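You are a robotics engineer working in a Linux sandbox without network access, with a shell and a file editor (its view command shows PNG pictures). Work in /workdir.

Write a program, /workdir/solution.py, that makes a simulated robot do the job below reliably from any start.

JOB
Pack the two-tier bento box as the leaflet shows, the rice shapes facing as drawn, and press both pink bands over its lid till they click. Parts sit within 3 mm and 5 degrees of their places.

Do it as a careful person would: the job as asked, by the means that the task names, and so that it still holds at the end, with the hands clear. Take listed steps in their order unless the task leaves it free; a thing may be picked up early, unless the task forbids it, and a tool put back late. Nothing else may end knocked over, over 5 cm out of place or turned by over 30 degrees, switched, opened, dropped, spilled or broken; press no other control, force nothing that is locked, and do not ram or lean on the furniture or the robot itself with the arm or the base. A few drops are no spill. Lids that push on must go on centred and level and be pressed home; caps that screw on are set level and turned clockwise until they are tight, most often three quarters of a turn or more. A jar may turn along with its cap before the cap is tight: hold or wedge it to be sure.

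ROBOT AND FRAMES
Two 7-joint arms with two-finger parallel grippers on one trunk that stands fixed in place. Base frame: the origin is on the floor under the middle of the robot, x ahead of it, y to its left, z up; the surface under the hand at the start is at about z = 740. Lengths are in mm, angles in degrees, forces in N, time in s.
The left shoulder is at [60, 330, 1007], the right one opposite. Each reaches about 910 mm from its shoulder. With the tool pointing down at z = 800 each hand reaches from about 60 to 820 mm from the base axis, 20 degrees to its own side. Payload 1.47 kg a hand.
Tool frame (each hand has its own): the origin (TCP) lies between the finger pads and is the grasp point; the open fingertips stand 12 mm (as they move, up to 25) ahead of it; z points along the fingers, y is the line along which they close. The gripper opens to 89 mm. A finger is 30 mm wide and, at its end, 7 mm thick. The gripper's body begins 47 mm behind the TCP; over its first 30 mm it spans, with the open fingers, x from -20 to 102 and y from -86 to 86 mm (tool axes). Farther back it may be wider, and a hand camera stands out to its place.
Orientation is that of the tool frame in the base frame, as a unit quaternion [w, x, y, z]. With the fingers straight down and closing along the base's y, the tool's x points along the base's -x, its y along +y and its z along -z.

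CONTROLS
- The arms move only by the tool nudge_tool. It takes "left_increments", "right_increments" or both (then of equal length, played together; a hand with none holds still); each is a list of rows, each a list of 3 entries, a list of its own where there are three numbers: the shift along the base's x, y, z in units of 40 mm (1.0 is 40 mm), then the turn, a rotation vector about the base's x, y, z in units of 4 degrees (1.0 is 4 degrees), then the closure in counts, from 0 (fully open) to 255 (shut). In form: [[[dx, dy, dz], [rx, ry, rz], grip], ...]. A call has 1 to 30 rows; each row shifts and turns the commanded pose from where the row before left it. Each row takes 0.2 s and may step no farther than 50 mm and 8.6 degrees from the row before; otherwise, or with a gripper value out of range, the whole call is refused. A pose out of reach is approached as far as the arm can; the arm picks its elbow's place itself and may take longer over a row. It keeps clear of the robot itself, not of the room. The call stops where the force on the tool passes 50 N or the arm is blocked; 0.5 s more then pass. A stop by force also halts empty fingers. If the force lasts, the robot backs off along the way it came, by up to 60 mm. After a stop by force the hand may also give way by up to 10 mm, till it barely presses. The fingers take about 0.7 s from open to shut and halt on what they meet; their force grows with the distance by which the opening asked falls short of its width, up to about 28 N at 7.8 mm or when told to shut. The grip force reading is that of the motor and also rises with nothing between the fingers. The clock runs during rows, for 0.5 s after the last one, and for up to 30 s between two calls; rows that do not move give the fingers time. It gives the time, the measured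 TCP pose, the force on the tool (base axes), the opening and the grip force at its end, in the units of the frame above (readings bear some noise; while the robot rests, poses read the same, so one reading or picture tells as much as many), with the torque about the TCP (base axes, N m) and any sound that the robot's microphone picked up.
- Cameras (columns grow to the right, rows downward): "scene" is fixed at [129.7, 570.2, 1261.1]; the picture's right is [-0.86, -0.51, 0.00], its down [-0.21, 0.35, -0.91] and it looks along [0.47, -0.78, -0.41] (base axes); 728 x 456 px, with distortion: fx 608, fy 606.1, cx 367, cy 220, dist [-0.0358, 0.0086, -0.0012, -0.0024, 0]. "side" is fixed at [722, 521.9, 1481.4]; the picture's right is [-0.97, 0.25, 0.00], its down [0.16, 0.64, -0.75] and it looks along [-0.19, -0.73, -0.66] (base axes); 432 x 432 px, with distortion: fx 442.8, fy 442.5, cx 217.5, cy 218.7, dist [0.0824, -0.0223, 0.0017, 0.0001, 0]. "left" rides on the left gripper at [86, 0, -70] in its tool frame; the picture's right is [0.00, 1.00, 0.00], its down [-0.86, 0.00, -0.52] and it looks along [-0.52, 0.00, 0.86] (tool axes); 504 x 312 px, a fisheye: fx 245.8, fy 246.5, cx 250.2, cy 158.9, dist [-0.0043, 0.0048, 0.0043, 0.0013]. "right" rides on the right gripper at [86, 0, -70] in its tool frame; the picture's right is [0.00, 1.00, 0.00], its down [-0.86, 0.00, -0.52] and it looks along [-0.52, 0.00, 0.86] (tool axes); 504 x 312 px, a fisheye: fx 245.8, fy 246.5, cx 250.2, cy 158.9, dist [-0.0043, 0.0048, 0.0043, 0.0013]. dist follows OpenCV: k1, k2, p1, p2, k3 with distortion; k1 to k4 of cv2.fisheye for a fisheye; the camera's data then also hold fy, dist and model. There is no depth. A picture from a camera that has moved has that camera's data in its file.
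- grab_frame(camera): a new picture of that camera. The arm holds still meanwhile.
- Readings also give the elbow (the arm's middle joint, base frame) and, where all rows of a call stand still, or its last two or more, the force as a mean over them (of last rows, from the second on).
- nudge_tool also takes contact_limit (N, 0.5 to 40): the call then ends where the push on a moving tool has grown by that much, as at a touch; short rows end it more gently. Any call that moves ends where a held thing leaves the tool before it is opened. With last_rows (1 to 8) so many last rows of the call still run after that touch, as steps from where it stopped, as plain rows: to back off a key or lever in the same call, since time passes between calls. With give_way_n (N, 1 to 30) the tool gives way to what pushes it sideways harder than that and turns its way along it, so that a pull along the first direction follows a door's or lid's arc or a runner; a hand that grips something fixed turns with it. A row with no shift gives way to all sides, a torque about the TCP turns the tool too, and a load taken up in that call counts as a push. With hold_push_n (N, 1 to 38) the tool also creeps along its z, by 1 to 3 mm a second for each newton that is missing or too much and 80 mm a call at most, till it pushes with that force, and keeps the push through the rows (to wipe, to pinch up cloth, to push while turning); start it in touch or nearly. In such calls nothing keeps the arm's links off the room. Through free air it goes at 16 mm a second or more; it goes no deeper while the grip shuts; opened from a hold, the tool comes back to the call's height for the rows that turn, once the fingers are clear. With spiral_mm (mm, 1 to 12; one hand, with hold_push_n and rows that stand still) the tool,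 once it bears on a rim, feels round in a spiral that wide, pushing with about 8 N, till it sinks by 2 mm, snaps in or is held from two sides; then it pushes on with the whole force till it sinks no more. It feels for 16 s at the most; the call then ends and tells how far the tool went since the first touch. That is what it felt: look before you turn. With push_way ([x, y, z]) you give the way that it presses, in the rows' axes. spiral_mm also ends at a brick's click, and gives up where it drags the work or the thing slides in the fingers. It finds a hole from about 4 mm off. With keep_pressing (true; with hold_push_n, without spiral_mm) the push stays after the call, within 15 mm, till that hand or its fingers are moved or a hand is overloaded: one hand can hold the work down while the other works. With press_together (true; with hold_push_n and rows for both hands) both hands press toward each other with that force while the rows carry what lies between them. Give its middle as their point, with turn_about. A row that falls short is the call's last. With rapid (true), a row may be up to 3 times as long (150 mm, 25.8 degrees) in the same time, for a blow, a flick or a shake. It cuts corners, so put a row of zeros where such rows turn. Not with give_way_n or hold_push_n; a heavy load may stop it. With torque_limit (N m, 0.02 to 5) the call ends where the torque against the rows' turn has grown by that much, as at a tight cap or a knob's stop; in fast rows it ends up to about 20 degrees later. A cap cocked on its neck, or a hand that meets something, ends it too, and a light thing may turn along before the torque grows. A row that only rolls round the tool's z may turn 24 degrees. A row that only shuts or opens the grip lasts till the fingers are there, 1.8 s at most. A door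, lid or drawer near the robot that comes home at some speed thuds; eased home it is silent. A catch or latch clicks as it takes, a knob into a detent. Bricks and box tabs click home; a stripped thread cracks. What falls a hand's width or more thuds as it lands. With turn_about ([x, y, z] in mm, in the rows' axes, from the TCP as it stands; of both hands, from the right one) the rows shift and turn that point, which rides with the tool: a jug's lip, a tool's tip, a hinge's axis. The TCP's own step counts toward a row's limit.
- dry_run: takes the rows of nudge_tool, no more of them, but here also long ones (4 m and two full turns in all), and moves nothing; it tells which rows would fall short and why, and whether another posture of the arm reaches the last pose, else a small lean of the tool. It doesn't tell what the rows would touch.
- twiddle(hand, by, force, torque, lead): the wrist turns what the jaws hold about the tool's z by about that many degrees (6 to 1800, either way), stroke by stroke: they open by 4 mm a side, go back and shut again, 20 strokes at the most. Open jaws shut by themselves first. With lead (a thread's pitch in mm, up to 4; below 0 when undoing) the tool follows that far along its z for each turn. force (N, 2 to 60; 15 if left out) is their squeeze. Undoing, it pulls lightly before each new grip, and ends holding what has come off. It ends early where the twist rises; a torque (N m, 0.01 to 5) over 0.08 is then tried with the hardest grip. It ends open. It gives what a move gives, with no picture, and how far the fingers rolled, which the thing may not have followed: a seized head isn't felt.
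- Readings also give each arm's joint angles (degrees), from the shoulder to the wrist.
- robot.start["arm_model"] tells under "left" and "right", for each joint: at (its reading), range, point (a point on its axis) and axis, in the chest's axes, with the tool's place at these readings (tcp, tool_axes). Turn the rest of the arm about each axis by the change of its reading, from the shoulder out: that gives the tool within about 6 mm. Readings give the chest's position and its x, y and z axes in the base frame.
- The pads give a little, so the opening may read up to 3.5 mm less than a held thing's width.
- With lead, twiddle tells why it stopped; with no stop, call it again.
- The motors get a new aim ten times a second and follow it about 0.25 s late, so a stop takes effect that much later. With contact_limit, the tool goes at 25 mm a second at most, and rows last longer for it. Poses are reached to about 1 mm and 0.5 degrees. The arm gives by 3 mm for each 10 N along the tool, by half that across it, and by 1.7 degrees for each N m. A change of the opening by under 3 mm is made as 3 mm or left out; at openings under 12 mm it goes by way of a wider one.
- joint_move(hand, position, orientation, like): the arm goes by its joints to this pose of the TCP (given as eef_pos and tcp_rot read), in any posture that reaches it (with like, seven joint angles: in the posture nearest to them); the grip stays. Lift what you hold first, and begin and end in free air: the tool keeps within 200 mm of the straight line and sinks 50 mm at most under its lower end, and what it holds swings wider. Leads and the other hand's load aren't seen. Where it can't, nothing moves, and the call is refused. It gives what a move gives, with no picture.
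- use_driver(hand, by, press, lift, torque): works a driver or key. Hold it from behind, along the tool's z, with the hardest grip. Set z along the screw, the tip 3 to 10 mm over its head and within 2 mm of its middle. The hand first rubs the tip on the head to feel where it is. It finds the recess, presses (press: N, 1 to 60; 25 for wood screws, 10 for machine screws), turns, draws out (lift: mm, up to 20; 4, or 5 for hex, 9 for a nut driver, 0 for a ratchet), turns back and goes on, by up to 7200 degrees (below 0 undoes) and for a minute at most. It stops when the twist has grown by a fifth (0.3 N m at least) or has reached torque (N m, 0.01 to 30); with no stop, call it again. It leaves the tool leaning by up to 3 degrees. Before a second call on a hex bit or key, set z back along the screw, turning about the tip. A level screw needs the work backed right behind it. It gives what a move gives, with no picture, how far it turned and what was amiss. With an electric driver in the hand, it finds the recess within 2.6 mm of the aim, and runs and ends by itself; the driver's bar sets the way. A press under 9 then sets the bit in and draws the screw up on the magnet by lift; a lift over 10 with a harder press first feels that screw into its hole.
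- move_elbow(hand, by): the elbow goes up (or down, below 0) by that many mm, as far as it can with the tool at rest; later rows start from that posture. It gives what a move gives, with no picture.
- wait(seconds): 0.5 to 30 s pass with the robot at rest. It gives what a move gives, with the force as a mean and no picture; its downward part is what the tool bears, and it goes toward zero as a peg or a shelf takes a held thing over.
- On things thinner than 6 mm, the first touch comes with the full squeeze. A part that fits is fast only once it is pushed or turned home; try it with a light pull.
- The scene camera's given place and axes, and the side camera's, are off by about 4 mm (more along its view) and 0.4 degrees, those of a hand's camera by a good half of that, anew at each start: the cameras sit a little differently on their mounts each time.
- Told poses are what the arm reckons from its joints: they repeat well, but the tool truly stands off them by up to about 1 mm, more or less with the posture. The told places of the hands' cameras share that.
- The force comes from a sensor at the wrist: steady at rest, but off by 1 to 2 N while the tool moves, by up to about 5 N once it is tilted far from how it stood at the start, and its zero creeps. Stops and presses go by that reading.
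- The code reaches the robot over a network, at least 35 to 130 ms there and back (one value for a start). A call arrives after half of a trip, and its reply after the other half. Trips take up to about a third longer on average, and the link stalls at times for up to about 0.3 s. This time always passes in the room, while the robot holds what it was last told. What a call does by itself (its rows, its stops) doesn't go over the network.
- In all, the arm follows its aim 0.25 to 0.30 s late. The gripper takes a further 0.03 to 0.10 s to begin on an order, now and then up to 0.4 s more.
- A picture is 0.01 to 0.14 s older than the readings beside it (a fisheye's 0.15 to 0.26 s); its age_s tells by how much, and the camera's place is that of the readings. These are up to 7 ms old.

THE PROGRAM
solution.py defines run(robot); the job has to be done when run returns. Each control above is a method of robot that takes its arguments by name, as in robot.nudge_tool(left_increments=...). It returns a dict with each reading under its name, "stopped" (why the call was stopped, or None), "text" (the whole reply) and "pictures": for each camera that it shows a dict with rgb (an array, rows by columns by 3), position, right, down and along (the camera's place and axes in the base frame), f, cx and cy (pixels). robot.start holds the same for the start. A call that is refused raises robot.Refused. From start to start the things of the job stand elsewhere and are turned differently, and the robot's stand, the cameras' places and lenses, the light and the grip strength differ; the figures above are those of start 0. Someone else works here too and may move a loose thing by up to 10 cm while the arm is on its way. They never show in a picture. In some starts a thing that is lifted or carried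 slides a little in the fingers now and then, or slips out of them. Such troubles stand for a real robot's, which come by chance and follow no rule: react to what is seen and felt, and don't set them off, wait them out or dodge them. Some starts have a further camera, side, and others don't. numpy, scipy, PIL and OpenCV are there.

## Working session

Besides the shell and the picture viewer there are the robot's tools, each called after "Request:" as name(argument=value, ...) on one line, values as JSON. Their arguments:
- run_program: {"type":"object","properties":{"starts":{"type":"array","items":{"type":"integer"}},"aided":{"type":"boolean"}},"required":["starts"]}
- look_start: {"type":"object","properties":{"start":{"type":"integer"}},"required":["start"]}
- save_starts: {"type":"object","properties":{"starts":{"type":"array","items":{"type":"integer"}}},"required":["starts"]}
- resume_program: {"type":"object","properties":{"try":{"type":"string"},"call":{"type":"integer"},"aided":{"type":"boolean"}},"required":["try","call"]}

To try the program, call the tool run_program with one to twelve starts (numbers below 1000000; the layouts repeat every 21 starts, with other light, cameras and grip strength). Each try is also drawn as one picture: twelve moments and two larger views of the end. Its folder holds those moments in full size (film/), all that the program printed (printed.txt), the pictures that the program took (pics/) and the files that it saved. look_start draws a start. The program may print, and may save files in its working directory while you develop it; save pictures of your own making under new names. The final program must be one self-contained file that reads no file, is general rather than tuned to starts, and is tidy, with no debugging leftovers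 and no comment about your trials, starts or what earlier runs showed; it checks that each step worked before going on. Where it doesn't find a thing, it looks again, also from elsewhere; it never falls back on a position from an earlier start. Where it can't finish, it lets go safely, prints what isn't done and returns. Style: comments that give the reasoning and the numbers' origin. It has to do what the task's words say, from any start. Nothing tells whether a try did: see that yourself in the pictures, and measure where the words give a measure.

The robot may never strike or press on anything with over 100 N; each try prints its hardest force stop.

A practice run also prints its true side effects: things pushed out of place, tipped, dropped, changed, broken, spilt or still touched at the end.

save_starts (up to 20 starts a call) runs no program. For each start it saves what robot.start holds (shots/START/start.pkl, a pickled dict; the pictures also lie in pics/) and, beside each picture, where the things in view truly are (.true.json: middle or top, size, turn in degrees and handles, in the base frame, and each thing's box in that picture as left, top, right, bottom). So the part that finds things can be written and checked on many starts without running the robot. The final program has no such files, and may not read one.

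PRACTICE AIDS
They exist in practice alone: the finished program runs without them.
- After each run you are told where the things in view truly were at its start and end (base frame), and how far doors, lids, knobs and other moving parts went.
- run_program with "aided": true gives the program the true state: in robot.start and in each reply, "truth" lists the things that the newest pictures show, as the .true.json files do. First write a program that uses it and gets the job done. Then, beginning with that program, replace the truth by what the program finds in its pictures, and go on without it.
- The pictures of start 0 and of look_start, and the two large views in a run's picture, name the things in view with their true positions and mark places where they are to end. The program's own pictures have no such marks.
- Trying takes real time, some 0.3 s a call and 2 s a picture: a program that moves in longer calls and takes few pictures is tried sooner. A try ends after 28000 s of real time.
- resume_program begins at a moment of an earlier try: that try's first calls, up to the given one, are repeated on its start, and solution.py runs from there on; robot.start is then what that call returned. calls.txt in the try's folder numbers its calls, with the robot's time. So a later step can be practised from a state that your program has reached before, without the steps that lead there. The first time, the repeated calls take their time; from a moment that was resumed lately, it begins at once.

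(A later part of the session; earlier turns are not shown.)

```bash
cd /workdir; cat src/a_base.py src/b_shapes.py
```

```text
"""Packs the two-tier bento box as its leaflet shows.

The hand cameras survey the table and every part is fitted to its outline in the pictures. The
box is carried to a clear place that both arms reach. Each part is then fetched with a grasp that
is planned round its neighbours, set down on the way where it has to be gripped otherwise, put in
its place, measured there and corrected if need be. Lengths are in mm, angles in degrees, forces
in N; a pose is a 4 x 4 matrix in the base frame unless its name says otherwise.
"""
import itertools
from collections import namedtuple
from contextlib import contextmanager
from functools import lru_cache

import cv2
import numpy as np
from scipy import ndimage
from scipy.optimize import least_squares
from scipy.sparse.csgraph import dijkstra
from scipy.spatial import ConvexHull, cKDTree
from scipy.spatial.transform import Rotation

TABLE = 740.0
UP = np.array([0.0, 0.0, 1.0])


class Setback(Exception):
    """A step did not work out; the job looks again and has another go."""


# ---------------------------------------------------------------------------------------- poses

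def shift(x=0.0, y=0.0, z=0.0):
    pose = np.eye(4)
    pose[:3, 3] = x, y, z
    return pose


def turn(x=0.0, y=0.0, z=0.0):
    """The pose of a rotation vector."""
    pose = np.eye(4)
    pose[:3, :3] = cv2.Rodrigues(np.radians([x, y, z], dtype=float))[0]
    return pose


def inverse(pose):
    return np.linalg.inv(pose)


def carry(pose, points):
    return points @ pose[:3, :3].T + pose[:3, 3]


def unit(vectors):
    return vectors / np.maximum(np.linalg.norm(vectors, axis=-1, keepdims=True), 1e-9)


def rotation_between(a, b):
    """The rotation vector, in base axes, that turns pose a into pose b."""
    return Rotation.from_matrix(b[:3, :3] @ a[:3, :3].T).as_rotvec(degrees=True)


def angle_between(a, b):
    return np.degrees(np.arccos(np.clip(unit(a) @ unit(b), -1, 1)))


def distance(a, b):
    return np.linalg.norm(a[:3, 3] - b[:3, 3])


def yaw_of(pose):
    return np.degrees(np.arctan2(pose[1, 0] - pose[0, 1], pose[0, 0] + pose[1, 1]))


def tilt_of(pose):
    return angle_between(pose[:3, 2], UP)


def wrap(angle, period=360):
    return (angle + period / 2) % period - period / 2


def about(point, rotation):
    """The motion that turns about a point."""
    return shift(*point) @ rotation @ shift(*-np.asarray(point))


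def ramp(value, zero, one):
    return np.clip((value - zero) / (one - zero), 0, 1)


# Fingers straight down, closing along y.
DOWN = turn(y=180)


# --------------------------------------------------------------------------------------- shapes
# Each part is a few convex pieces, with its origin in the middle of its foot. The sizes were
# measured on the parts with the hand cameras and the jaws.

def prism(circles, levels):
    """Corners of the hull of circles (x, y, radius), at levels (z, how far drawn in)."""
    angles = np.radians(np.arange(0, 360, 11.25))
    points = np.array([(x + max(r - inset, 0) * np.cos(a), y + max(r - inset, 0) * np.sin(a), z)
                       for x, y, r in circles for z, inset in levels for a in angles])
    flat = len(levels) == 1
    return points[ConvexHull(points[:, :2] if flat else points).vertices]


def slab(half_x, half_y, heights, round_by=0.0, x=0.0, y=0.0):
    corners = [(x + i * (half_x - round_by), y + j * (half_y - round_by), round_by)
               for i in (-1, 1) for j in (-1, 1)]
    return prism(corners, [(z, 0) for z in heights])


def lathe(profile):
    """A body of revolution from its (radius, z) pairs."""
    return prism([(0, 0, 50)], [(z, 50 - r) for r, z in profile])


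def ball(radius, middle):
    """A ball whose middle stands so high over its flat foot."""
    rise = np.linspace(np.arcsin(-middle / radius), np.pi / 2, 14)
    return lathe(zip(radius * np.cos(rise), middle + radius * np.sin(rise)))


def walls(foot, rim):
    """Floor and 4 mm walls of the box or the tier."""
    return ([slab(87, 48, (foot, foot + 4))]
            + [slab(2, 48, (foot, rim), x=85 * s) for s in (-1, 1)]
            + [slab(87, 2, (foot, rim), y=46 * s) for s in (-1, 1)])


def skin(corners, step):
    """Points about a step apart all over a convex piece."""
    points = [corners]
    for triangle in corners[ConvexHull(corners).simplices]:
        n = int(np.ptp(triangle, axis=0).max() * 1.5 / step) + 1
        i, j = np.triu_indices(n + 1)
        points.append(np.stack([i, j - i, n - j], 1) / n @ triangle)
    points = np.vstack(points)
    return points[np.unique(np.round(points / step), axis=0, return_index=True)[1]]


class Shape:
    """looks: (colour, piece) pairs whose outlines show in a picture. solids: what is in the way.
    section: the height at which the part is searched for. repeat: the turn after which it looks
    the same, 0 if it is round. sides: the turns that lay it on each side that it may fall on."""

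    def __init__(self, looks, section, repeat, solids=None, sides=(), step=2.0):
        self.looks, self.section, self.repeat, self.sides = looks, section, repeat, sides
        self.solids = solids or [piece for _, piece in looks]
        self.bounds = np.array([(piece.min(0), piece.max(0)) for piece in self.solids])
        self.corners = np.vstack(self.solids)
        self.skin = np.vstack([skin(piece, step) for piece in self.solids])
        self.height = self.corners[:, 2].max()
        self.middle = np.array([0, 0, self.height / 2])
        self.radius = np.linalg.norm(self.corners[:, :2], axis=1).max()
        self.symmetries = [turn(z=yaw) for yaw in range(0, 360, repeat or 15)]
        self.upside_down = shift(z=self.height) @ turn(y=180)


RICE_LEVELS = [(0, 2.5), (1, .7), (3, 0), (23, 0), (25.2, .8), (26.2, 2.5)]
# The leaflet leans back by 30 degrees, and others stand in line with it. The origin is its
# lower right corner.
LEAFLETS = np.array([(x, y, z) for y in (0, 900) for x, z in ((0, 0), (150, 260), (170, 0))], float)

LYING, FLAT = turn(x=90), turn(y=90)

SHAPES = {
    'leaflets': Shape([], 0, 360, [LEAFLETS], step=7),
    'tray': Shape([('slate', slab(160, 87, (0, 9), 14))], 9, 180, step=4),
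    'box': Shape([('red', slab(83.2, 45, (44,), 3))], 44, 180,
                 walls(0, 45) + [slab(11, 54, (1, 8), x=55 * s) for s in (-1, 1)]),
    'tier': Shape([('red', slab(83.2, 45, (50,), 3))], 50, 180, walls(6, 51) + [slab(82, 43, (0, 6))]),
    'lid': Shape([('red', slab(23.5, 6.7, (15, 36.3), 1.5)), ('lacquer', slab(87, 48, (11.5,), 6.5))], 30, 180,
                 [slab(24, 7, (14, 39)), slab(87, 48, (0, 15))]),
    'band': Shape([('pink', slab(11, 53, (92, 100)))]
                  + [('pink', slab(11, 2, (0, 92), y=51 * s)) for s in (-1, 1)], 96, 180, sides=[FLAT]),
    'divider': Shape([('green', slab(2, 43.5, (0, 33)))], 28, 180, sides=[FLAT]),
    'rack': Shape([], 0, 180, [slab(85, 32, (0, 8)), slab(85, 32, (8, 17))]),
    # Two lobes and a tip; the tip points along -y.
    'heart': Shape([('rose', prism([(10.3 * s, 8.3, 12), (0, -15.7, 4.7)], RICE_LEVELS)) for s in (-1, 1)],
                   16, 360, sides=[LYING @ turn(z=roll) for roll in (-50.6, 50.6, 180)]),
    # The origin is under its red dot, and one corner points along +y.
    'triangle': Shape([('white', prism([(-14.2, -8.2, 8.5), (14.2, -8.2, 8.5), (0, 16.4, 8.5)], RICE_LEVELS)),
                       ('red', lathe([(5, 26), (5, 26.4)]))], 16, 120, sides=[LYING]),
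    # Against the table, the cup's pale rim hardly shows.
    'cup': Shape([('orange', lathe([(14.7, 0), (19.6, 20)]))], 15, 0, [lathe([(14.7, 0), (20.2, 20)])], [turn(x=75)]),
    'roll': Shape([('yellow', lathe([(16.5, 0), (17.6, 1.2), (17.6, 24.6), (16.5, 25.8)]))], 16, 0, sides=[LYING]),
    'pot': Shape([('blue', lathe([(14.7, 18), (14.7, 27), (13.7, 28)])), ('sauce', lathe([(12, 0), (12, 18)]))],
                 22, 0, sides=[turn(x=82)]),
    'fish cake': Shape([('white', lathe([(16, 0), (16.9, 1), (16.9, 19), (16, 20)]))], 15, 0, sides=[LYING]),
    'tomato': Shape([('tomato', ball(12.9, 12))], 13, 0),
    'meatball': Shape([('brown', ball(13.2, 12.3))], 13, 0),
}
# Against the tier's red lining only the cup's bright rim stands out.
PACKED_CUP = Shape([('rim', lathe([(20.2, 20)]))], 20, 0, SHAPES['cup'].solids)
# A divider is also the same upside down.
SHAPES['divider'].symmetries += [shift(z=33) @ turn(x=180), shift(z=33) @ turn(y=180)]
BALLS = ('tomato', 'meatball')
# These have the same outline either way up.
SLICES = ('heart', 'triangle', 'roll', 'fish cake')
FOOD = ('cup', 'pot') + SLICES + BALLS


class Thing:
    def __init__(self, kind, pose):
        self.kind, self.shape, self.pose = kind, SHAPES[kind], pose
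        self.score = 0.0
        # Pictures taken since it last moved.
        self.pictures = []
        # The carries that were begun on it where it stands.
        self.tried = []
        # How often no hand could take it.
        self.passed_over = 0
        # Whether it was found in the same place twice running.
        self.steady = False
        # Whether it has gone missing, and the poses at which it may have left the hand.
        self.missing, self.traces = False, []
        # Whether it has ever fallen, so that it may be any way up and on top of anything.
        self.fallen = False
        # Whether it may not be down on its seat.
        self.unseated = False
        # Parts that sit in it without play, and so help to measure it.
        self.riders = []
        self.skinned = None, None

    @property
    def skin(self):
        """Points all over it, and their lowest and highest coordinates."""
        if self.skinned[0] is not self.pose:
            points = carry(self.pose, self.shape.skin)
            self.skinned = self.pose, (points, points.min(0), points.max(0))
        return self.skinned[1]

    @property
    def middle(self):
        return carry(self.pose, self.shape.middle)


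# ---------------------------------------------------------------------------------- the gripper

def tip_ahead(opening):
    """How far the fingertips stand ahead of the TCP: the fingers swing on 55 mm links."""
    return np.sqrt(55 ** 2 - (opening / 2 - 8.93) ** 2) - 29.94


@lru_cache(maxsize=None)
def hand_boxes(opening):
    """Low and high corners of boxes round the gripper, in the tool frame, as the other hand's
    camera shows it. The first eight are the fingers and their links."""
    pad, tip = opening / 2, tip_ahead(opening)
    finger = [((-15.5, pad, tip - 40), (15.5, pad + 7, tip)),
              ((-8, pad, tip - 42), (8, pad + 13.2, tip - 7.5)),
              ((-15, pad, tip - 64), (15, pad + 17, tip - 40)),
              ((-8, pad, -90), (8, 55 + .36 * opening, tip - 50))]
    mirrored = [((x0, -y1, z0), (x1, -y0, z1)) for (x0, y0, z0), (x1, y1, z1) in finger]
    body = [((-25, -53, -100), (31, 53, -47)), ((-38, -55, -180), (38, 55, -100)),
            ((-40, -40, -303), (40, 40, -180)), ((-57, -17, -123), (-30, 17, -80))]
    camera = [((73, -15, -101), (112, 15, -63)), ((30, -6, -128), (85, 6, -85))]
    return np.array(finger + mirrored + body + camera)


def box_corners(boxes):
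    pick = np.array(list(itertools.product((0, 1), repeat=3)))
    return boxes[:, pick, np.arange(3)]
```

```bash
cd /workdir; cat src/g_job.py
```

```text
# -------------------------------------------------------------------------------------- the job

# Pictures are aimed 10 degrees above the optical axis, where the fingers hide nothing.
SIGHT = turn(y=-21)[:3, 2]
# Points all over the part of the table that the hands reach.
SURVEY = {'left': [(430, 40), (520, 170), (740, 120), (650, -20)],
          'right': [(400, -420), (400, -180), (500, -330), (620, -200), (820, -230), (720, -330), (830, -440),
                    (620, -440)]}
# Both arms reach here from all sides, and the kit stands farther out.
WORKPLACE = (350, -40)
# A fit with less merit than this is not believed.
SURE = .16
# Parts may be 3 mm and 5 degrees off; measuring them takes up to 0.8 mm and 1.3 degrees of that.
ALLOWED, WANTED = np.array([3, 5]), np.array([2.2, 3.7])


class Job:
    def __init__(self, robot):
        self.world = World()
        self.hands = [Hand(side, robot, self.world) for side in ('left', 'right')]
        self.hands[0].other, self.hands[1].other = self.hands[::-1]
        self.hand = self.hands[1]
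        # The box and all that is in it or on it.
        self.stack = []
        # The part that each step has packed.
        self.done = {}
        self.errors = {}
        # The carry that was begun last.
        self.plan = Carry(self.hand, None, Jaws(OPEN, 0, 0, 0))

    # ------------------------------------------------------------------------------- looking

    def use(self, hand):
        """One hand works while the other rests."""
        hand.other.park()
        self.hand = hand

    def hand_costs(self):
        return [(hand, float(hand is not self.hand)) for hand in self.hands]

    def face(self, point, reach, slant=0, earlier=(), hands=None):
        """Brings a camera to see a point from some distance and slant, and from another side
        than the earlier pictures did; if from straight above, then turned another way."""
        for reach in reach + np.array([0, 35, 80, 150]):
            options, found = [], []
            for (hand, cost), yaw, lean in itertools.product(hands or self.hand_costs(), range(0, 360, 30),
                                                             (-30, -10, 5, 21, 50)):
                tool = turn(z=yaw) @ turn(y=lean) @ DOWN
                sight = tool[:3, :3] @ SIGHT
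                cost += abs(angle_between(sight, -UP) - slant) / 12 + 4 * hidden(
                    point[None], point - reach * sight, self.world.between(point))[0]
                for picture in earlier:
                    apart = (sight, point - picture.eye) if slant else (tool[:3, 1], picture.tool[:3, 1])
                    cost += max((50 if slant else 90) - angle_between(*apart), 0) / 8
                options.append((cost, hand, shift(*point - reach * sight) @ tool @ shift(*-MOUNT[:3, 3])))
            for cost, hand, tool in sorted(options, key=lambda option: option[0]):
                if found and cost > min(option[0] for option in found):
                    break
                posture = hand.gap(tool) >= MARGIN and hand.posture(tool)
                if posture:
                    found.append((cost + posture[1], hand, tool))
            for _, hand, tool in sorted(found, key=lambda option: option[0])[:3]:
                self.use(hand)
                if hand.route(tool):
                    return hand.travel(tool)
        raise Setback('no camera gets there')

    def picture_of(self, *view):
        self.face(*view)
        return self.hand.look()

    def pictures_of(self, count, point, reach, slant=0, earlier=(), hands=None):
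        """The earlier pictures and so many new ones."""
        pictures = list(earlier)
        for _ in range(count):
            pictures.append(self.picture_of(point, reach, slant, pictures, hands))
        return pictures

    def survey(self):
        """Finds the room's bounds and every part of the kit."""
        world, right, pictures = self.world, self.hands[1], []
        world.reset()
        right.go(shift(y=max(-300 - right.tool[1, 3], 0)) @ right.aim)
        right.settle()
        for hand in self.hands:
            frames = []
            for x, y in SURVEY[hand.side]:
                self.face(np.array([x, y, TABLE]), 300, 15, hands=[(hand, 0)])
                frames.append(hand.frame())
            hand.mount, hand.white = find_mount(frames), find_white(frames)
            pictures += [Picture(frame, hand.mount, hand.white) for frame in frames]
        world.find_wall(pictures)
        world.find_leaflets(pictures)
        for kinds in KIT:
            found = world.search(kinds, pictures)
            if len(found) < len(kinds):
                pictures += self.sweep()
                found = world.search(kinds, pictures)
            if len(found) < len(kinds) and kinds != ['tray']:
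                raise Setback(f'a part is missing ({" or ".join(set(kinds))})')
            world.things += found
            world.mark_left()
        world.add_rack(pictures)
        world.find_left(pictures)
        world.floor = TABLE

    def sweep(self):
        """New pictures of the whole table, from elsewhere."""
        return [self.picture_of(np.array([x + 30, y, TABLE]), 270, 30) for aims in SURVEY.values() for x, y in aims]

    def leads(self, thing):
        """Where a thing may be: where it was, round each place where it may have left the hand
        or been moved to, and at last anywhere on the table."""
        was = thing.pose
        if not thing.missing:
            yield was
        for x, y in [pose[:2, 3] for pose in thing.traces[:2] + [was]]:
            pictures = self.pictures_of(3, np.array([x, y, TABLE]), 300, 15)
            yield from self.world.search_again(thing, pictures, (x, y), 150)
        yield from self.world.search_again(thing, self.sweep(), was[:2, 3], 1000)

    def locate(self, thing):
        """Measures a loose thing from near by."""
        world, reach, was = self.world, 150 + thing.shape.radius, thing.pose
        for thing.pose in self.leads(thing):
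            near = []
            # What does not plainly stand is also looked at from lower down.
            for slant in (25, 42):
                near = self.pictures_of(2, thing.middle, reach, slant, near)
                result = max(world.explain(thing, near, *thing.middle[:2], yaw_of(thing.pose)),
                             world.refine(thing, thing.pose, near), key=credit)
                if result.merit < .5 * SURE or result.merit > 1.5 * SURE and tilt_of(result.pose) < 50:
                    break
            if result.merit > .8 * SURE:
                thing.steady = bool(thing.pictures) and distance(thing.pose, result.pose) < 3
                thing.pose, thing.pictures, thing.missing, thing.traces = result.pose, near, False, []
                if thing.fallen and thing.kind in SLICES and self.is_reversed(thing, was):
                    thing.pose = thing.pose @ thing.shape.upside_down
                return world.mark_left()
            thing.pose = was
        raise Setback(f'the {thing.kind} is not to be seen')

    def is_reversed(self, thing, was):
        """Whether what was fitted as a slice's top is its foot. One that lies is taken to point as
        it was laid. A top has a dot or a spiral, which gives rings of over 2, while a plain foot
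        gives about 1. A heart's foot only shows two thirds of the top's roughness, so it is compared
        with the other heart, through the same camera."""
        if tilt_of(thing.pose) > 50:
            return thing.pose[:3, 2] @ was[:3, 2] < 0

        def rate(measure, which, count):
            top, hands = which.pose @ shift(z=which.shape.height), list(zip(self.hands, (20, 0)))
            return np.mean([measure(picture, top) for picture in self.pictures_of(count, top[:3, 3], 115, hands=hands)])

        if thing.kind != 'heart':
            return rate(rings, thing, 1) < 1.5
        twin, = (other for other in self.world.of('heart') if other is not thing)
        return rate(roughness, thing, 3) < .8 * rate(roughness, twin, 3)

    def measure_stack(self, holder, picture):
        """Fits the holder in a picture, and all that is packed goes with it. Returns whether it
        was where it had been."""
        result = fit(holder, holder.pose, [picture], self.world.things, STANDING, (8, 5, 3, 2, 2), picture)
        found = result.merit > .7 * SURE and result.all_round
        motion = (result.pose if found else self.find_stack(holder)) @ inverse(holder.pose)
        for thing in self.stack:
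            thing.pose = motion @ thing.pose
        return found

    def find_stack(self, holder):
        """Looks down from higher up, keeping whatever the hand holds as it hangs."""
        hand, pictures = self.hand, []
        x, y = holder.pose[:2, 3]
        upright = turn(*rotation_between(np.eye(4), hand.tool))
        for aside in ((0, 0), (0, 90), (0, -90), (80, 0)):
            tool = shift(x + aside[0], y + aside[1], holder.skin[2][2] + 190) @ upright
            if hand.route(tool):
                hand.travel(tool)
                pictures.append(hand.look())
        loose = [thing for thing in self.world.things if thing not in self.stack and thing is not hand.load]
        grid = cells((x - 210, x + 210), (y - 210, y + 210))
        red = section(grid, holder.pose[2, 3] + holder.shape.section, pictures, lambda p: p.share('red'), loose)
        # Whoever moved the box is taken not to have turned it round.
        starts = [shift(x, y, holder.pose[2, 3]) @ turn(z=wrap(yaw - yaw_of(holder.pose), 180) + yaw_of(holder.pose))
                  for _, x, y, yaw in spots(holder.shape, grid, *red, 3)]
        best = max((fit(holder, start, pictures, loose, STANDING, (12, 9, 6, 4, 2, 2)) for start in starts),
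                   key=lambda result: result.merit, default=Fit(None))
        if best.merit < .5 * SURE:
            raise Setback('the box is not to be seen')
        return best.pose

    # ------------------------------------------------------------------------------ carrying

    def loose(self):
        return [thing for thing in self.world.of(*GRASPS) if thing not in self.stack]

    def take(self, plan):
        hand, thing, jaws, world = plan.hand, plan.thing, plan.jaws, self.world
        thing.tried.append(plan)
        self.use(hand)
        hand.open(jaws.wide)
        tool = thing.pose @ inverse(plan.held)
        hand.travel(backed_off(tool, HOVER), then=tool)
        picture = hand.look()
        freedom = FREE if 5 < tilt_of(thing.pose) < 50 else NEARLY_STANDING
        result = fit(thing, thing.pose, thing.pictures + [picture], world.things, freedom, anchor=picture)
        here = fit(thing, result.pose, [picture], world.things, STANDING, (3, 2), picture)
        seen = max(here.edges, here.merit) > .14 and (here.all_round or thing.kind not in ('box', 'tier', 'lid'))
        if not (seen and distance(here.pose, thing.pose) < 9 or thing.steady):
            raise Setback(f'the {thing.kind} has moved')
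        thing.pose, thing.pictures, self.plan, plan.origin = result.pose, [], plan, result.pose
        tool = thing.pose @ inverse(plan.held)
        hand.go(backed_off(tool, 25))
        if 0 < jaws.wide - jaws.width < 3:
            # With so little to spare, one finger comes down first, 3 mm outside, and pushes the
            # thing on by 2 mm. All the play is then left for the other finger.
            first_tip, pushed = carry(tool, np.array([0, jaws.wide / 2, 12])), shift(*-3 * tool[:2, 1])
            rocked = shift(z=.5) @ about(first_tip, turn(*5 * np.cross(UP, tool[:3, 1]))) @ tool
            hand.go(inverse(pushed) @ shift(z=10) @ rocked)
            hand.move(inverse(pushed) @ rocked, 3, contact_limit=4)
            hand.move(pushed @ rocked, 2, contact_limit=6)
            thing.pose, tool = pushed @ thing.pose, pushed @ tool
        # In a tight place the fingers may brush something on the last millimetres.
        hand.move(tool, 5, contact_limit=5)
        if distance(hand.tool, tool) > 2.5:
            raise Setback(f'something is in the way at the {thing.kind}')
        hand.grasp(thing, jaws, plan.held)
        hand.go(shift(z=10) @ hand.aim, 5)
        hand.go(shift(z=HOVER - 10) @ hand.aim)
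        thing.tried = []

    def check_load(self):
        """A part that slips out over its place is taken to have fallen into it, until it is inspected.
        A slice is not, since it may have turned over."""
        thing, step = self.hand.load, self.plan.step
        if thing and self.hand.lost_load():
            self.hand.load, thing.fallen, thing.unseated = None, True, thing.kind in FEEL
            thing.traces = [thing.traces[0] if len(thing.traces) > 1 else thing.pose]
            if step and thing.kind not in SLICES and np.linalg.norm((thing.traces[0] - self.place_of(step))[:2, 3]) < 15:
                self.note_packed(step, thing)
            else:
                thing.pose, thing.missing = self.world.set_down(thing, thing.traces[0])[-1], True
            self.hand.open(self.plan.jaws.loose)
            raise Setback(f'the {thing.kind} has slipped out')

    def let_go(self):
        hand = self.hand
        hand.release(self.plan.jaws.loose)
        hand.go(backed_off(hand.aim, 15), 5)
        hand.go(backed_off(hand.aim, HOVER - 15))

    def stands(self, thing, near, yaws):
        """Poses for letting a thing go on clear parts of the table, with their costs. Food rights
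        itself from a tilt of 15 degrees, which spares the hand that much of a steep lean. What
        lies out of reach for standing it up may first be laid down nearer."""
        tilts = [(np.eye(4), 0)]
        if thing.kind in FOOD:
            tilts += [(turn(*15 * np.array(axis)), 2) for axis in ((0, 1), (0, -1), (1, 0), (-1, 0))]
        if tilt_of(thing.pose) > 50:
            tilts += [(side, 24 if side is FLAT else 12) for side in thing.shape.sides]
        places = self.world.clear_places(thing, near, turn(z=yaws[0]))
        level = TABLE + (1 if thing.kind in FOOD else -.5)
        return [(shift(x, y, level - carry(tilt, thing.shape.corners)[:, 2].min()) @ turn(z=yaw) @ tilt, cost + more)
                for tilt, more in tilts for x, y, cost in places for yaw in yaws]

    def put_down(self, goal):
        hand, thing = self.hand, self.hand.load
        hand.travel(shift(z=30) @ goal @ inverse(hand.held))
        self.check_load()
        hand.move(goal @ inverse(hand.held), 4, contact_limit=4)
        self.let_go()
        if tilt_of(thing.pose) < 50:
            thing.pose = self.world.set_down(thing, shift(*thing.pose[:3, 3]) @ turn(z=yaw_of(thing.pose)))[0]

    def set_aside(self, thing, near, yaws=range(0, 360, 45)):
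        """Stands a thing on a clear place. Returns whether there was a way to do so."""
        goals = self.stands(thing, near, yaws)
        while plan := plan_carry(self.hand_costs(), thing, goals, False):
            # If it cannot be stood up at once, it has to be left where the next grasp gets it on.
            goal, cost = goals.pop(plan.choice)
            better = [other for other in goals if other[1] < cost - 6]
            with self.world.without([thing]):
                if tilt_of(goal) < 50 or plan_carry(self.hand_costs(), Thing(thing.kind, goal), better, False):
                    break
        if plan:
            self.take(plan)
            self.put_down(plan.goal)
        return bool(plan)

    def make_room(self, thing, goals, packing):
        """Sets aside the neighbour that is most in the way of taking a thing."""
        near = [other for other in self.loose() if other is not thing and other.kind != 'divider'
                and distance(other.pose, thing.pose) < other.shape.radius + 150]
        with self.world.without(near):
            plan = near and plan_carry(self.hand_costs(), thing, goals, packing)
        if not plan:
            return False
        tool = thing.pose @ inverse(plan.held)
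        fixed = [other for other in self.world.things if other not in near]

        def gap(other):
            with self.world.without(fixed + [third for third in near if third is not other]):
                return min(plan.hand.gap(backed_off(tool, by), plan.jaws.wide) for by in (0, 30))

        other = min(near, key=gap)
        self.locate(other)
        return self.set_aside(other, other.middle[:2] + 120 * unit(other.middle - thing.middle)[:2])

    def recover(self):
        """Brings the hand back into free air after a setback, with its load if it still has it."""
        hand = self.hand
        hand.call('wait', seconds=.5)
        hand.aim = hand.tool
        ways_out = itertools.takewhile(hand.is_near, [backed_off(hand.tool, by) for by in range(20, 121, 20)])
        hand.move(max([hand.tool, *ways_out], key=hand.gap), 7)
        self.check_load()

    def persist(self, action, *arguments):
        """Has several goes at something."""
        for attempt in range(10):
            try:
                if attempt:
                    self.recover()
                return action(*arguments)
            except Setback as setback:
                reason = setback
        raise reason

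    # ------------------------------------------------------------------------------- packing

    def bring_box(self):
        """Where the box stands at first, only one arm may reach it, and tall parts are near."""
        box, = self.world.of('box')
        if self.hand.load:
            self.put_down(self.plan.goal)
        while distance(box.pose, shift(*WORKPLACE, TABLE)) > 30:
            self.locate(box)
            if self.set_aside(box, WORKPLACE, (-90, 90)):
                break
            if not self.make_room(box, self.stands(box, WORKPLACE, (-90, 90)), False):
                raise Setback('no hand can take the box')
        # The leaflet's front is the side that faces the robot.
        box.pose = box.pose @ turn(z=180 * (yaw_of(box.pose) > 0))
        self.stack = [box]
        self.measure_stack(box, self.picture_of(box.middle, 220))

    def fetch(self, step, holder):
        """Gets a part into a hand in such a way that it can be packed. Where its place allows no
        such grip, food is first stood elsewhere; for other parts room is made."""
        thing = min((thing for thing in self.loose() if thing.kind == step.kind),
                    key=lambda thing: (thing.passed_over, not thing.fallen, distance(thing.pose, holder.pose)))
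        goals, aside = [(holder.pose @ pose, 0) for pose in releases(step)], holder.middle[:2] + (60, -200)
        for _ in range(5):
            self.locate(thing)
            upright, off = tilt_of(thing.pose) < 5, inverse(self.place_of(step)) @ thing.pose
            # What has fallen near to its place only has to be slid there.
            if (upright and thing.kind in FOOD and (np.abs(off[:3, 3]) < (15, 20, 3)).all()
                    and abs(wrap(yaw_of(off), thing.shape.repeat or 1)) < WANTED[1] - 1):
                self.note_packed(step, thing)
                thing.pose = thing.pose @ off
                return None
            direct = thing.kind not in FOOD or (upright and len(thing.tried) < 2)
            if direct and (plan := plan_carry(self.hand_costs(), thing, goals, True)):
                plan.step, plan.release = step, inverse(holder.pose) @ plan.goal
                return self.take(plan)
            if upright and thing.kind not in FOOD and self.make_room(thing, goals, True):
                continue
            if not (self.set_aside(thing, aside)
                    or self.make_room(thing, self.stands(thing, aside, range(0, 360, 45)), False)):
                # Food that fell against a wall of the holder is slid to where the fingers fit.
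                x, y, _ = carry(inverse(holder.pose), thing.middle)
                if thing.kind not in FOOD or abs(x) > 83 or abs(y) > 44:
                    break
                own = abs(x - step.place[0]) < 28
                self.drag(thing, holder.pose @ shift(57 * round(x / 57), .5 * own * step.place[1]))
        thing.passed_over += 1
        raise Setback(f'no hand can take the {step.kind}')

    def vantage(self, holder, over):
        """The pose near to one over the holder from which the holder is measured best."""
        hand, best = self.hand, (np.inf, over)
        load = Thing(hand.load.kind, hand.load.pose)
        for x, y, z in itertools.product((0, -35, -70, 35), (0, -50, 50), (0, 30)):
            tool = shift(*(turn(z=yaw_of(over @ DOWN)) @ DOWN)[:3, :3] @ (x, y, -z)) @ over
            load.pose = tool @ hand.held
            view = View(hand.lens, tool, hand.opening, hand.mount)
            cost = uncertainty(holder, view, self.stack + [load]) + np.linalg.norm((x, y, z)) / 250
            if cost < best[0] and hand.gap(tool) >= MARGIN and hand.posture(tool):
                best = cost, tool
        return best[1]

    def insert(self, step, holder):
        hand, thing, release, food = self.hand, self.hand.load, self.plan.release, step.kind in FOOD
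        rise = max(part.skin[2][2] for part in self.stack) + 18 - (holder.pose @ release)[2, 3]
        for _ in range(3):
            hand.travel(self.vantage(holder, shift(z=rise) @ holder.pose @ release @ inverse(hand.held)))
            if self.measure_stack(holder, hand.look()):
                break
        self.check_load()
        tool = holder.pose @ release @ inverse(hand.held)
        self.plan.offers += 1
        # With a ball the fingers fill the compartment. They pass the rim 8 mm before the divider's
        # top, so coming in at a slant gives them more room at both.
        aside = holder.pose[:2, 0] * 4 * (step.kind in BALLS)
        hand.go(shift(*aside, rise) @ tool)
        hand.go(shift(*aside, rise - 12) @ tool, 6)
        # Hard parts are pressed lightly onto their seats. Food may touch down a little early.
        stopped = hand.move(shift(z=-3 * (not food)) @ tool, 4, contact_limit=4 if food else 5)
        self.check_load()
        # A part may have slid down by some 6 mm in the jaws, and the tier and the lid stand as much
        # too high if they miss their seat. Which it was is felt later.
        high = hand.tool[2, 3] - tool[2, 3]
        if 'left the tool' in (stopped or '') or high > (9 if food else 14):
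            raise Setback(f'the {step.kind} does not go in')
        thing.unseated |= not hand.press() if step.kind == 'band' else high > 2.5 and not food
        self.note_packed(step, thing)
        self.let_go()

    def place_of(self, step):
        return self.world.of(step.holder)[0].pose @ shift(*step.place)

    def note_packed(self, step, thing):
        thing.pose, self.done[step] = self.place_of(step), thing
        self.stack.append(thing)
        if step.kind == 'divider':
            self.world.of(step.holder)[0].riders.append(thing)
        if step.kind == 'cup':
            thing.shape = PACKED_CUP

    def unpack(self, step, holder):
        thing = self.done.pop(step)
        self.stack.remove(thing)
        thing.shape = SHAPES[thing.kind]
        if thing in holder.riders:
            holder.riders.remove(thing)

    def point_at(self, thing, spot):
        """Brings the shut fingertips over a spot on a thing, and returns their pose on it."""
        tools = [spot @ turn(z=yaw) @ DOWN @ shift(aside, 0, -tip_ahead(0))
                 for aside in (0, -7, 7) for yaw in range(0, 360, 90)]
        tool = min(tools, key=lambda tool: difficulty(self.hand, tool, 0, 0, thing, 1) + distance(tool, tools[0]))
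        self.hand.open(0)
        self.hand.travel(shift(z=HOVER) @ tool, then=tool)
        return tool

    def press_home(self, thing):
        """Feels whether a part is down on its seat. A band is pressed on till it clicks."""
        for point in FEEL[thing.kind]:
            hand, tool = self.hand, self.point_at(thing, thing.pose @ shift(*point))
            hand.move(shift(z=-3) @ tool, 4, contact_limit=4)
            thing.unseated = hand.tool[2, 3] - tool[2, 3] > 3 or thing.kind == 'band' and not hand.press()
            hand.go(shift(z=HOVER) @ tool)
            if thing.unseated:
                break
        return not thing.unseated

    def inspect(self, step, holder):
        """Measures a packed part and its holder in the same picture, so that the arm's error drops
        out. Returns how far it is from its place in mm and degrees, or None if it is not there.
        Glare may mislead, so a part counts as misplaced only on the median of three pictures."""
        thing, pictures, offs = self.done[step], [], []
        # The tier and the lid hide what they stand on, and cannot sit aside on it.
        covers = step.kind in ('tier', 'lid')
        for _ in range(3):
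            pictures.append(self.picture_of(carry(thing.pose, thing.shape.height * UP), 125 + thing.shape.radius,
                                            0, pictures))
            if self.measure_stack(thing if covers else holder, pictures[-1]) and covers:
                return np.zeros(2)
            if step.kind in BALLS:
                pose = ball_in_cup(thing, pictures[-1])
            else:
                result = fit(thing, thing.pose, pictures[-1:], self.stack, STANDING, (8, 5, 3, 2, 2), pictures[-1])
                pose = result.pose if result.merit > (1.2 if thing.fallen else .6) * SURE else None
            if pose is not None:
                off = inverse(self.place_of(step)) @ pose
                offs.append((*off[:2, 3], wrap(yaw_of(off), thing.shape.repeat or 1e-6)))
                x, y, yaw = np.median(offs, 0)
                error = np.array([np.hypot(x, y), abs(yaw)])
                thing.pose, thing.pictures = self.place_of(step) @ shift(x, y) @ turn(z=yaw), pictures
                if (error < WANTED * (1 if len(offs) > 1 else .7)).all():
                    break
        return error if offs else None

    def drag(self, thing, goal):
        """Slides food with the shut fingertips on its top. Food and arm give by 0.8 mm a newton
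        together, so 2.5 mm deep is a push of 3 N. Into a cup the fingertips fit with 1.5 mm of play."""
        hand, way = self.hand, (carry(goal, thing.shape.middle) - thing.middle) * (1, 1, 0)
        depth, play = (4.5, 1.5) if thing.kind == 'cup' and tilt_of(thing.pose) < 50 else (2.5, 0)
        tool = self.point_at(thing, shift(*thing.middle[:2], thing.skin[2][2] - depth) @ turn(z=yaw_of(goal)))
        hand.go(shift(z=8) @ tool)
        hand.move(tool, 2, contact_limit=5)
        hand.move(shift(*way + play * unit(way)) @ hand.aim, 1, contact_limit=5)
        hand.go(shift(z=10) @ hand.aim, 3)
        hand.go(shift(z=HOVER) @ hand.aim)
        hand.open(OPEN)
        thing.pose, thing.pictures = shift(*way[:2]) @ thing.pose, []

    def pack(self, step):
        """Sees to it that a step's part is in its place, correcting it up to three times."""
        holder, = self.world.of(step.holder)
        for correction in range(4):
            if self.hand.load and self.plan.step is None:
                self.put_down(self.plan.goal)
            # A part that will not go in may have shifted in the jaws.
            if self.hand.load and self.plan.offers >= 2:
                self.put_down(self.plan.origin)
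            if step not in self.done and not self.hand.load:
                self.fetch(step, holder)
            if step not in self.done:
                self.insert(step, holder)
            thing, error = self.done[step], self.inspect(step, holder)
            ball = next((part for part in self.stack if part.kind in BALLS and distance(part.pose, thing.pose) < 15), None)
            # A band that has clicked is home, and a cup is there if its ball is.
            sure = step.kind == 'band' and self.plan.hand.clicked or step.kind == 'cup' and ball and error is None
            near = error is not None and (correction == 3 or (error < WANTED).all())
            if sure or near and (not thing.unseated or self.press_home(thing)):
                self.errors[step] = error
                return
            if error is None:
                self.unpack(step, holder)
                thing.missing = thing.fallen = True
                break
            if ball:
                self.drag(ball, shift(*(self.place_of(step) - thing.pose)[:2, 3]) @ ball.pose)
            elif step.kind in FOOD and error[1] < WANTED[1]:
                self.drag(thing, self.place_of(step))
            else:
                self.unpack(step, holder)
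                self.fetch(step, holder)
        raise Setback(f'the {step.kind} is not in its place')

    def finish(self):
        """Stands back whatever is still held and takes both hands away."""
        if self.hand.load:
            self.put_down(self.plan.origin)
        for hand in self.hand, self.hand.other:
            hand.park()


def run(robot):
    job = Job(robot)
    try:
        job.persist(job.survey)
        job.persist(job.bring_box)
        for i, step in enumerate(STEPS):
            # Later parts may have pushed earlier ones, so all are seen to before they are covered.
            if step.kind in ('tier', 'lid'):
                for earlier in STEPS[:i - 1]:
                    if earlier.holder == step.holder and earlier.kind in FOOD:
                        job.persist(job.pack, earlier)
            job.persist(job.pack, step)
    except Setback as setback:
        print(f'Giving up: {setback}.')
    try:
        job.persist(job.finish)
    except Setback as setback:
        print(f'The hands are not clear: {setback}.')
    missing = [step.kind for step in STEPS if step not in job.done]
    doubtful = [step.kind for step in job.done if job.errors.get(step) is None or (job.errors[step] > ALLOWED).any()]
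    if missing:
        print(f'Not packed: {", ".join(missing)}.')
    if doubtful:
        print(f'Packed, but perhaps not within 3 mm and 5 degrees: {", ".join(doubtful)}.')
```

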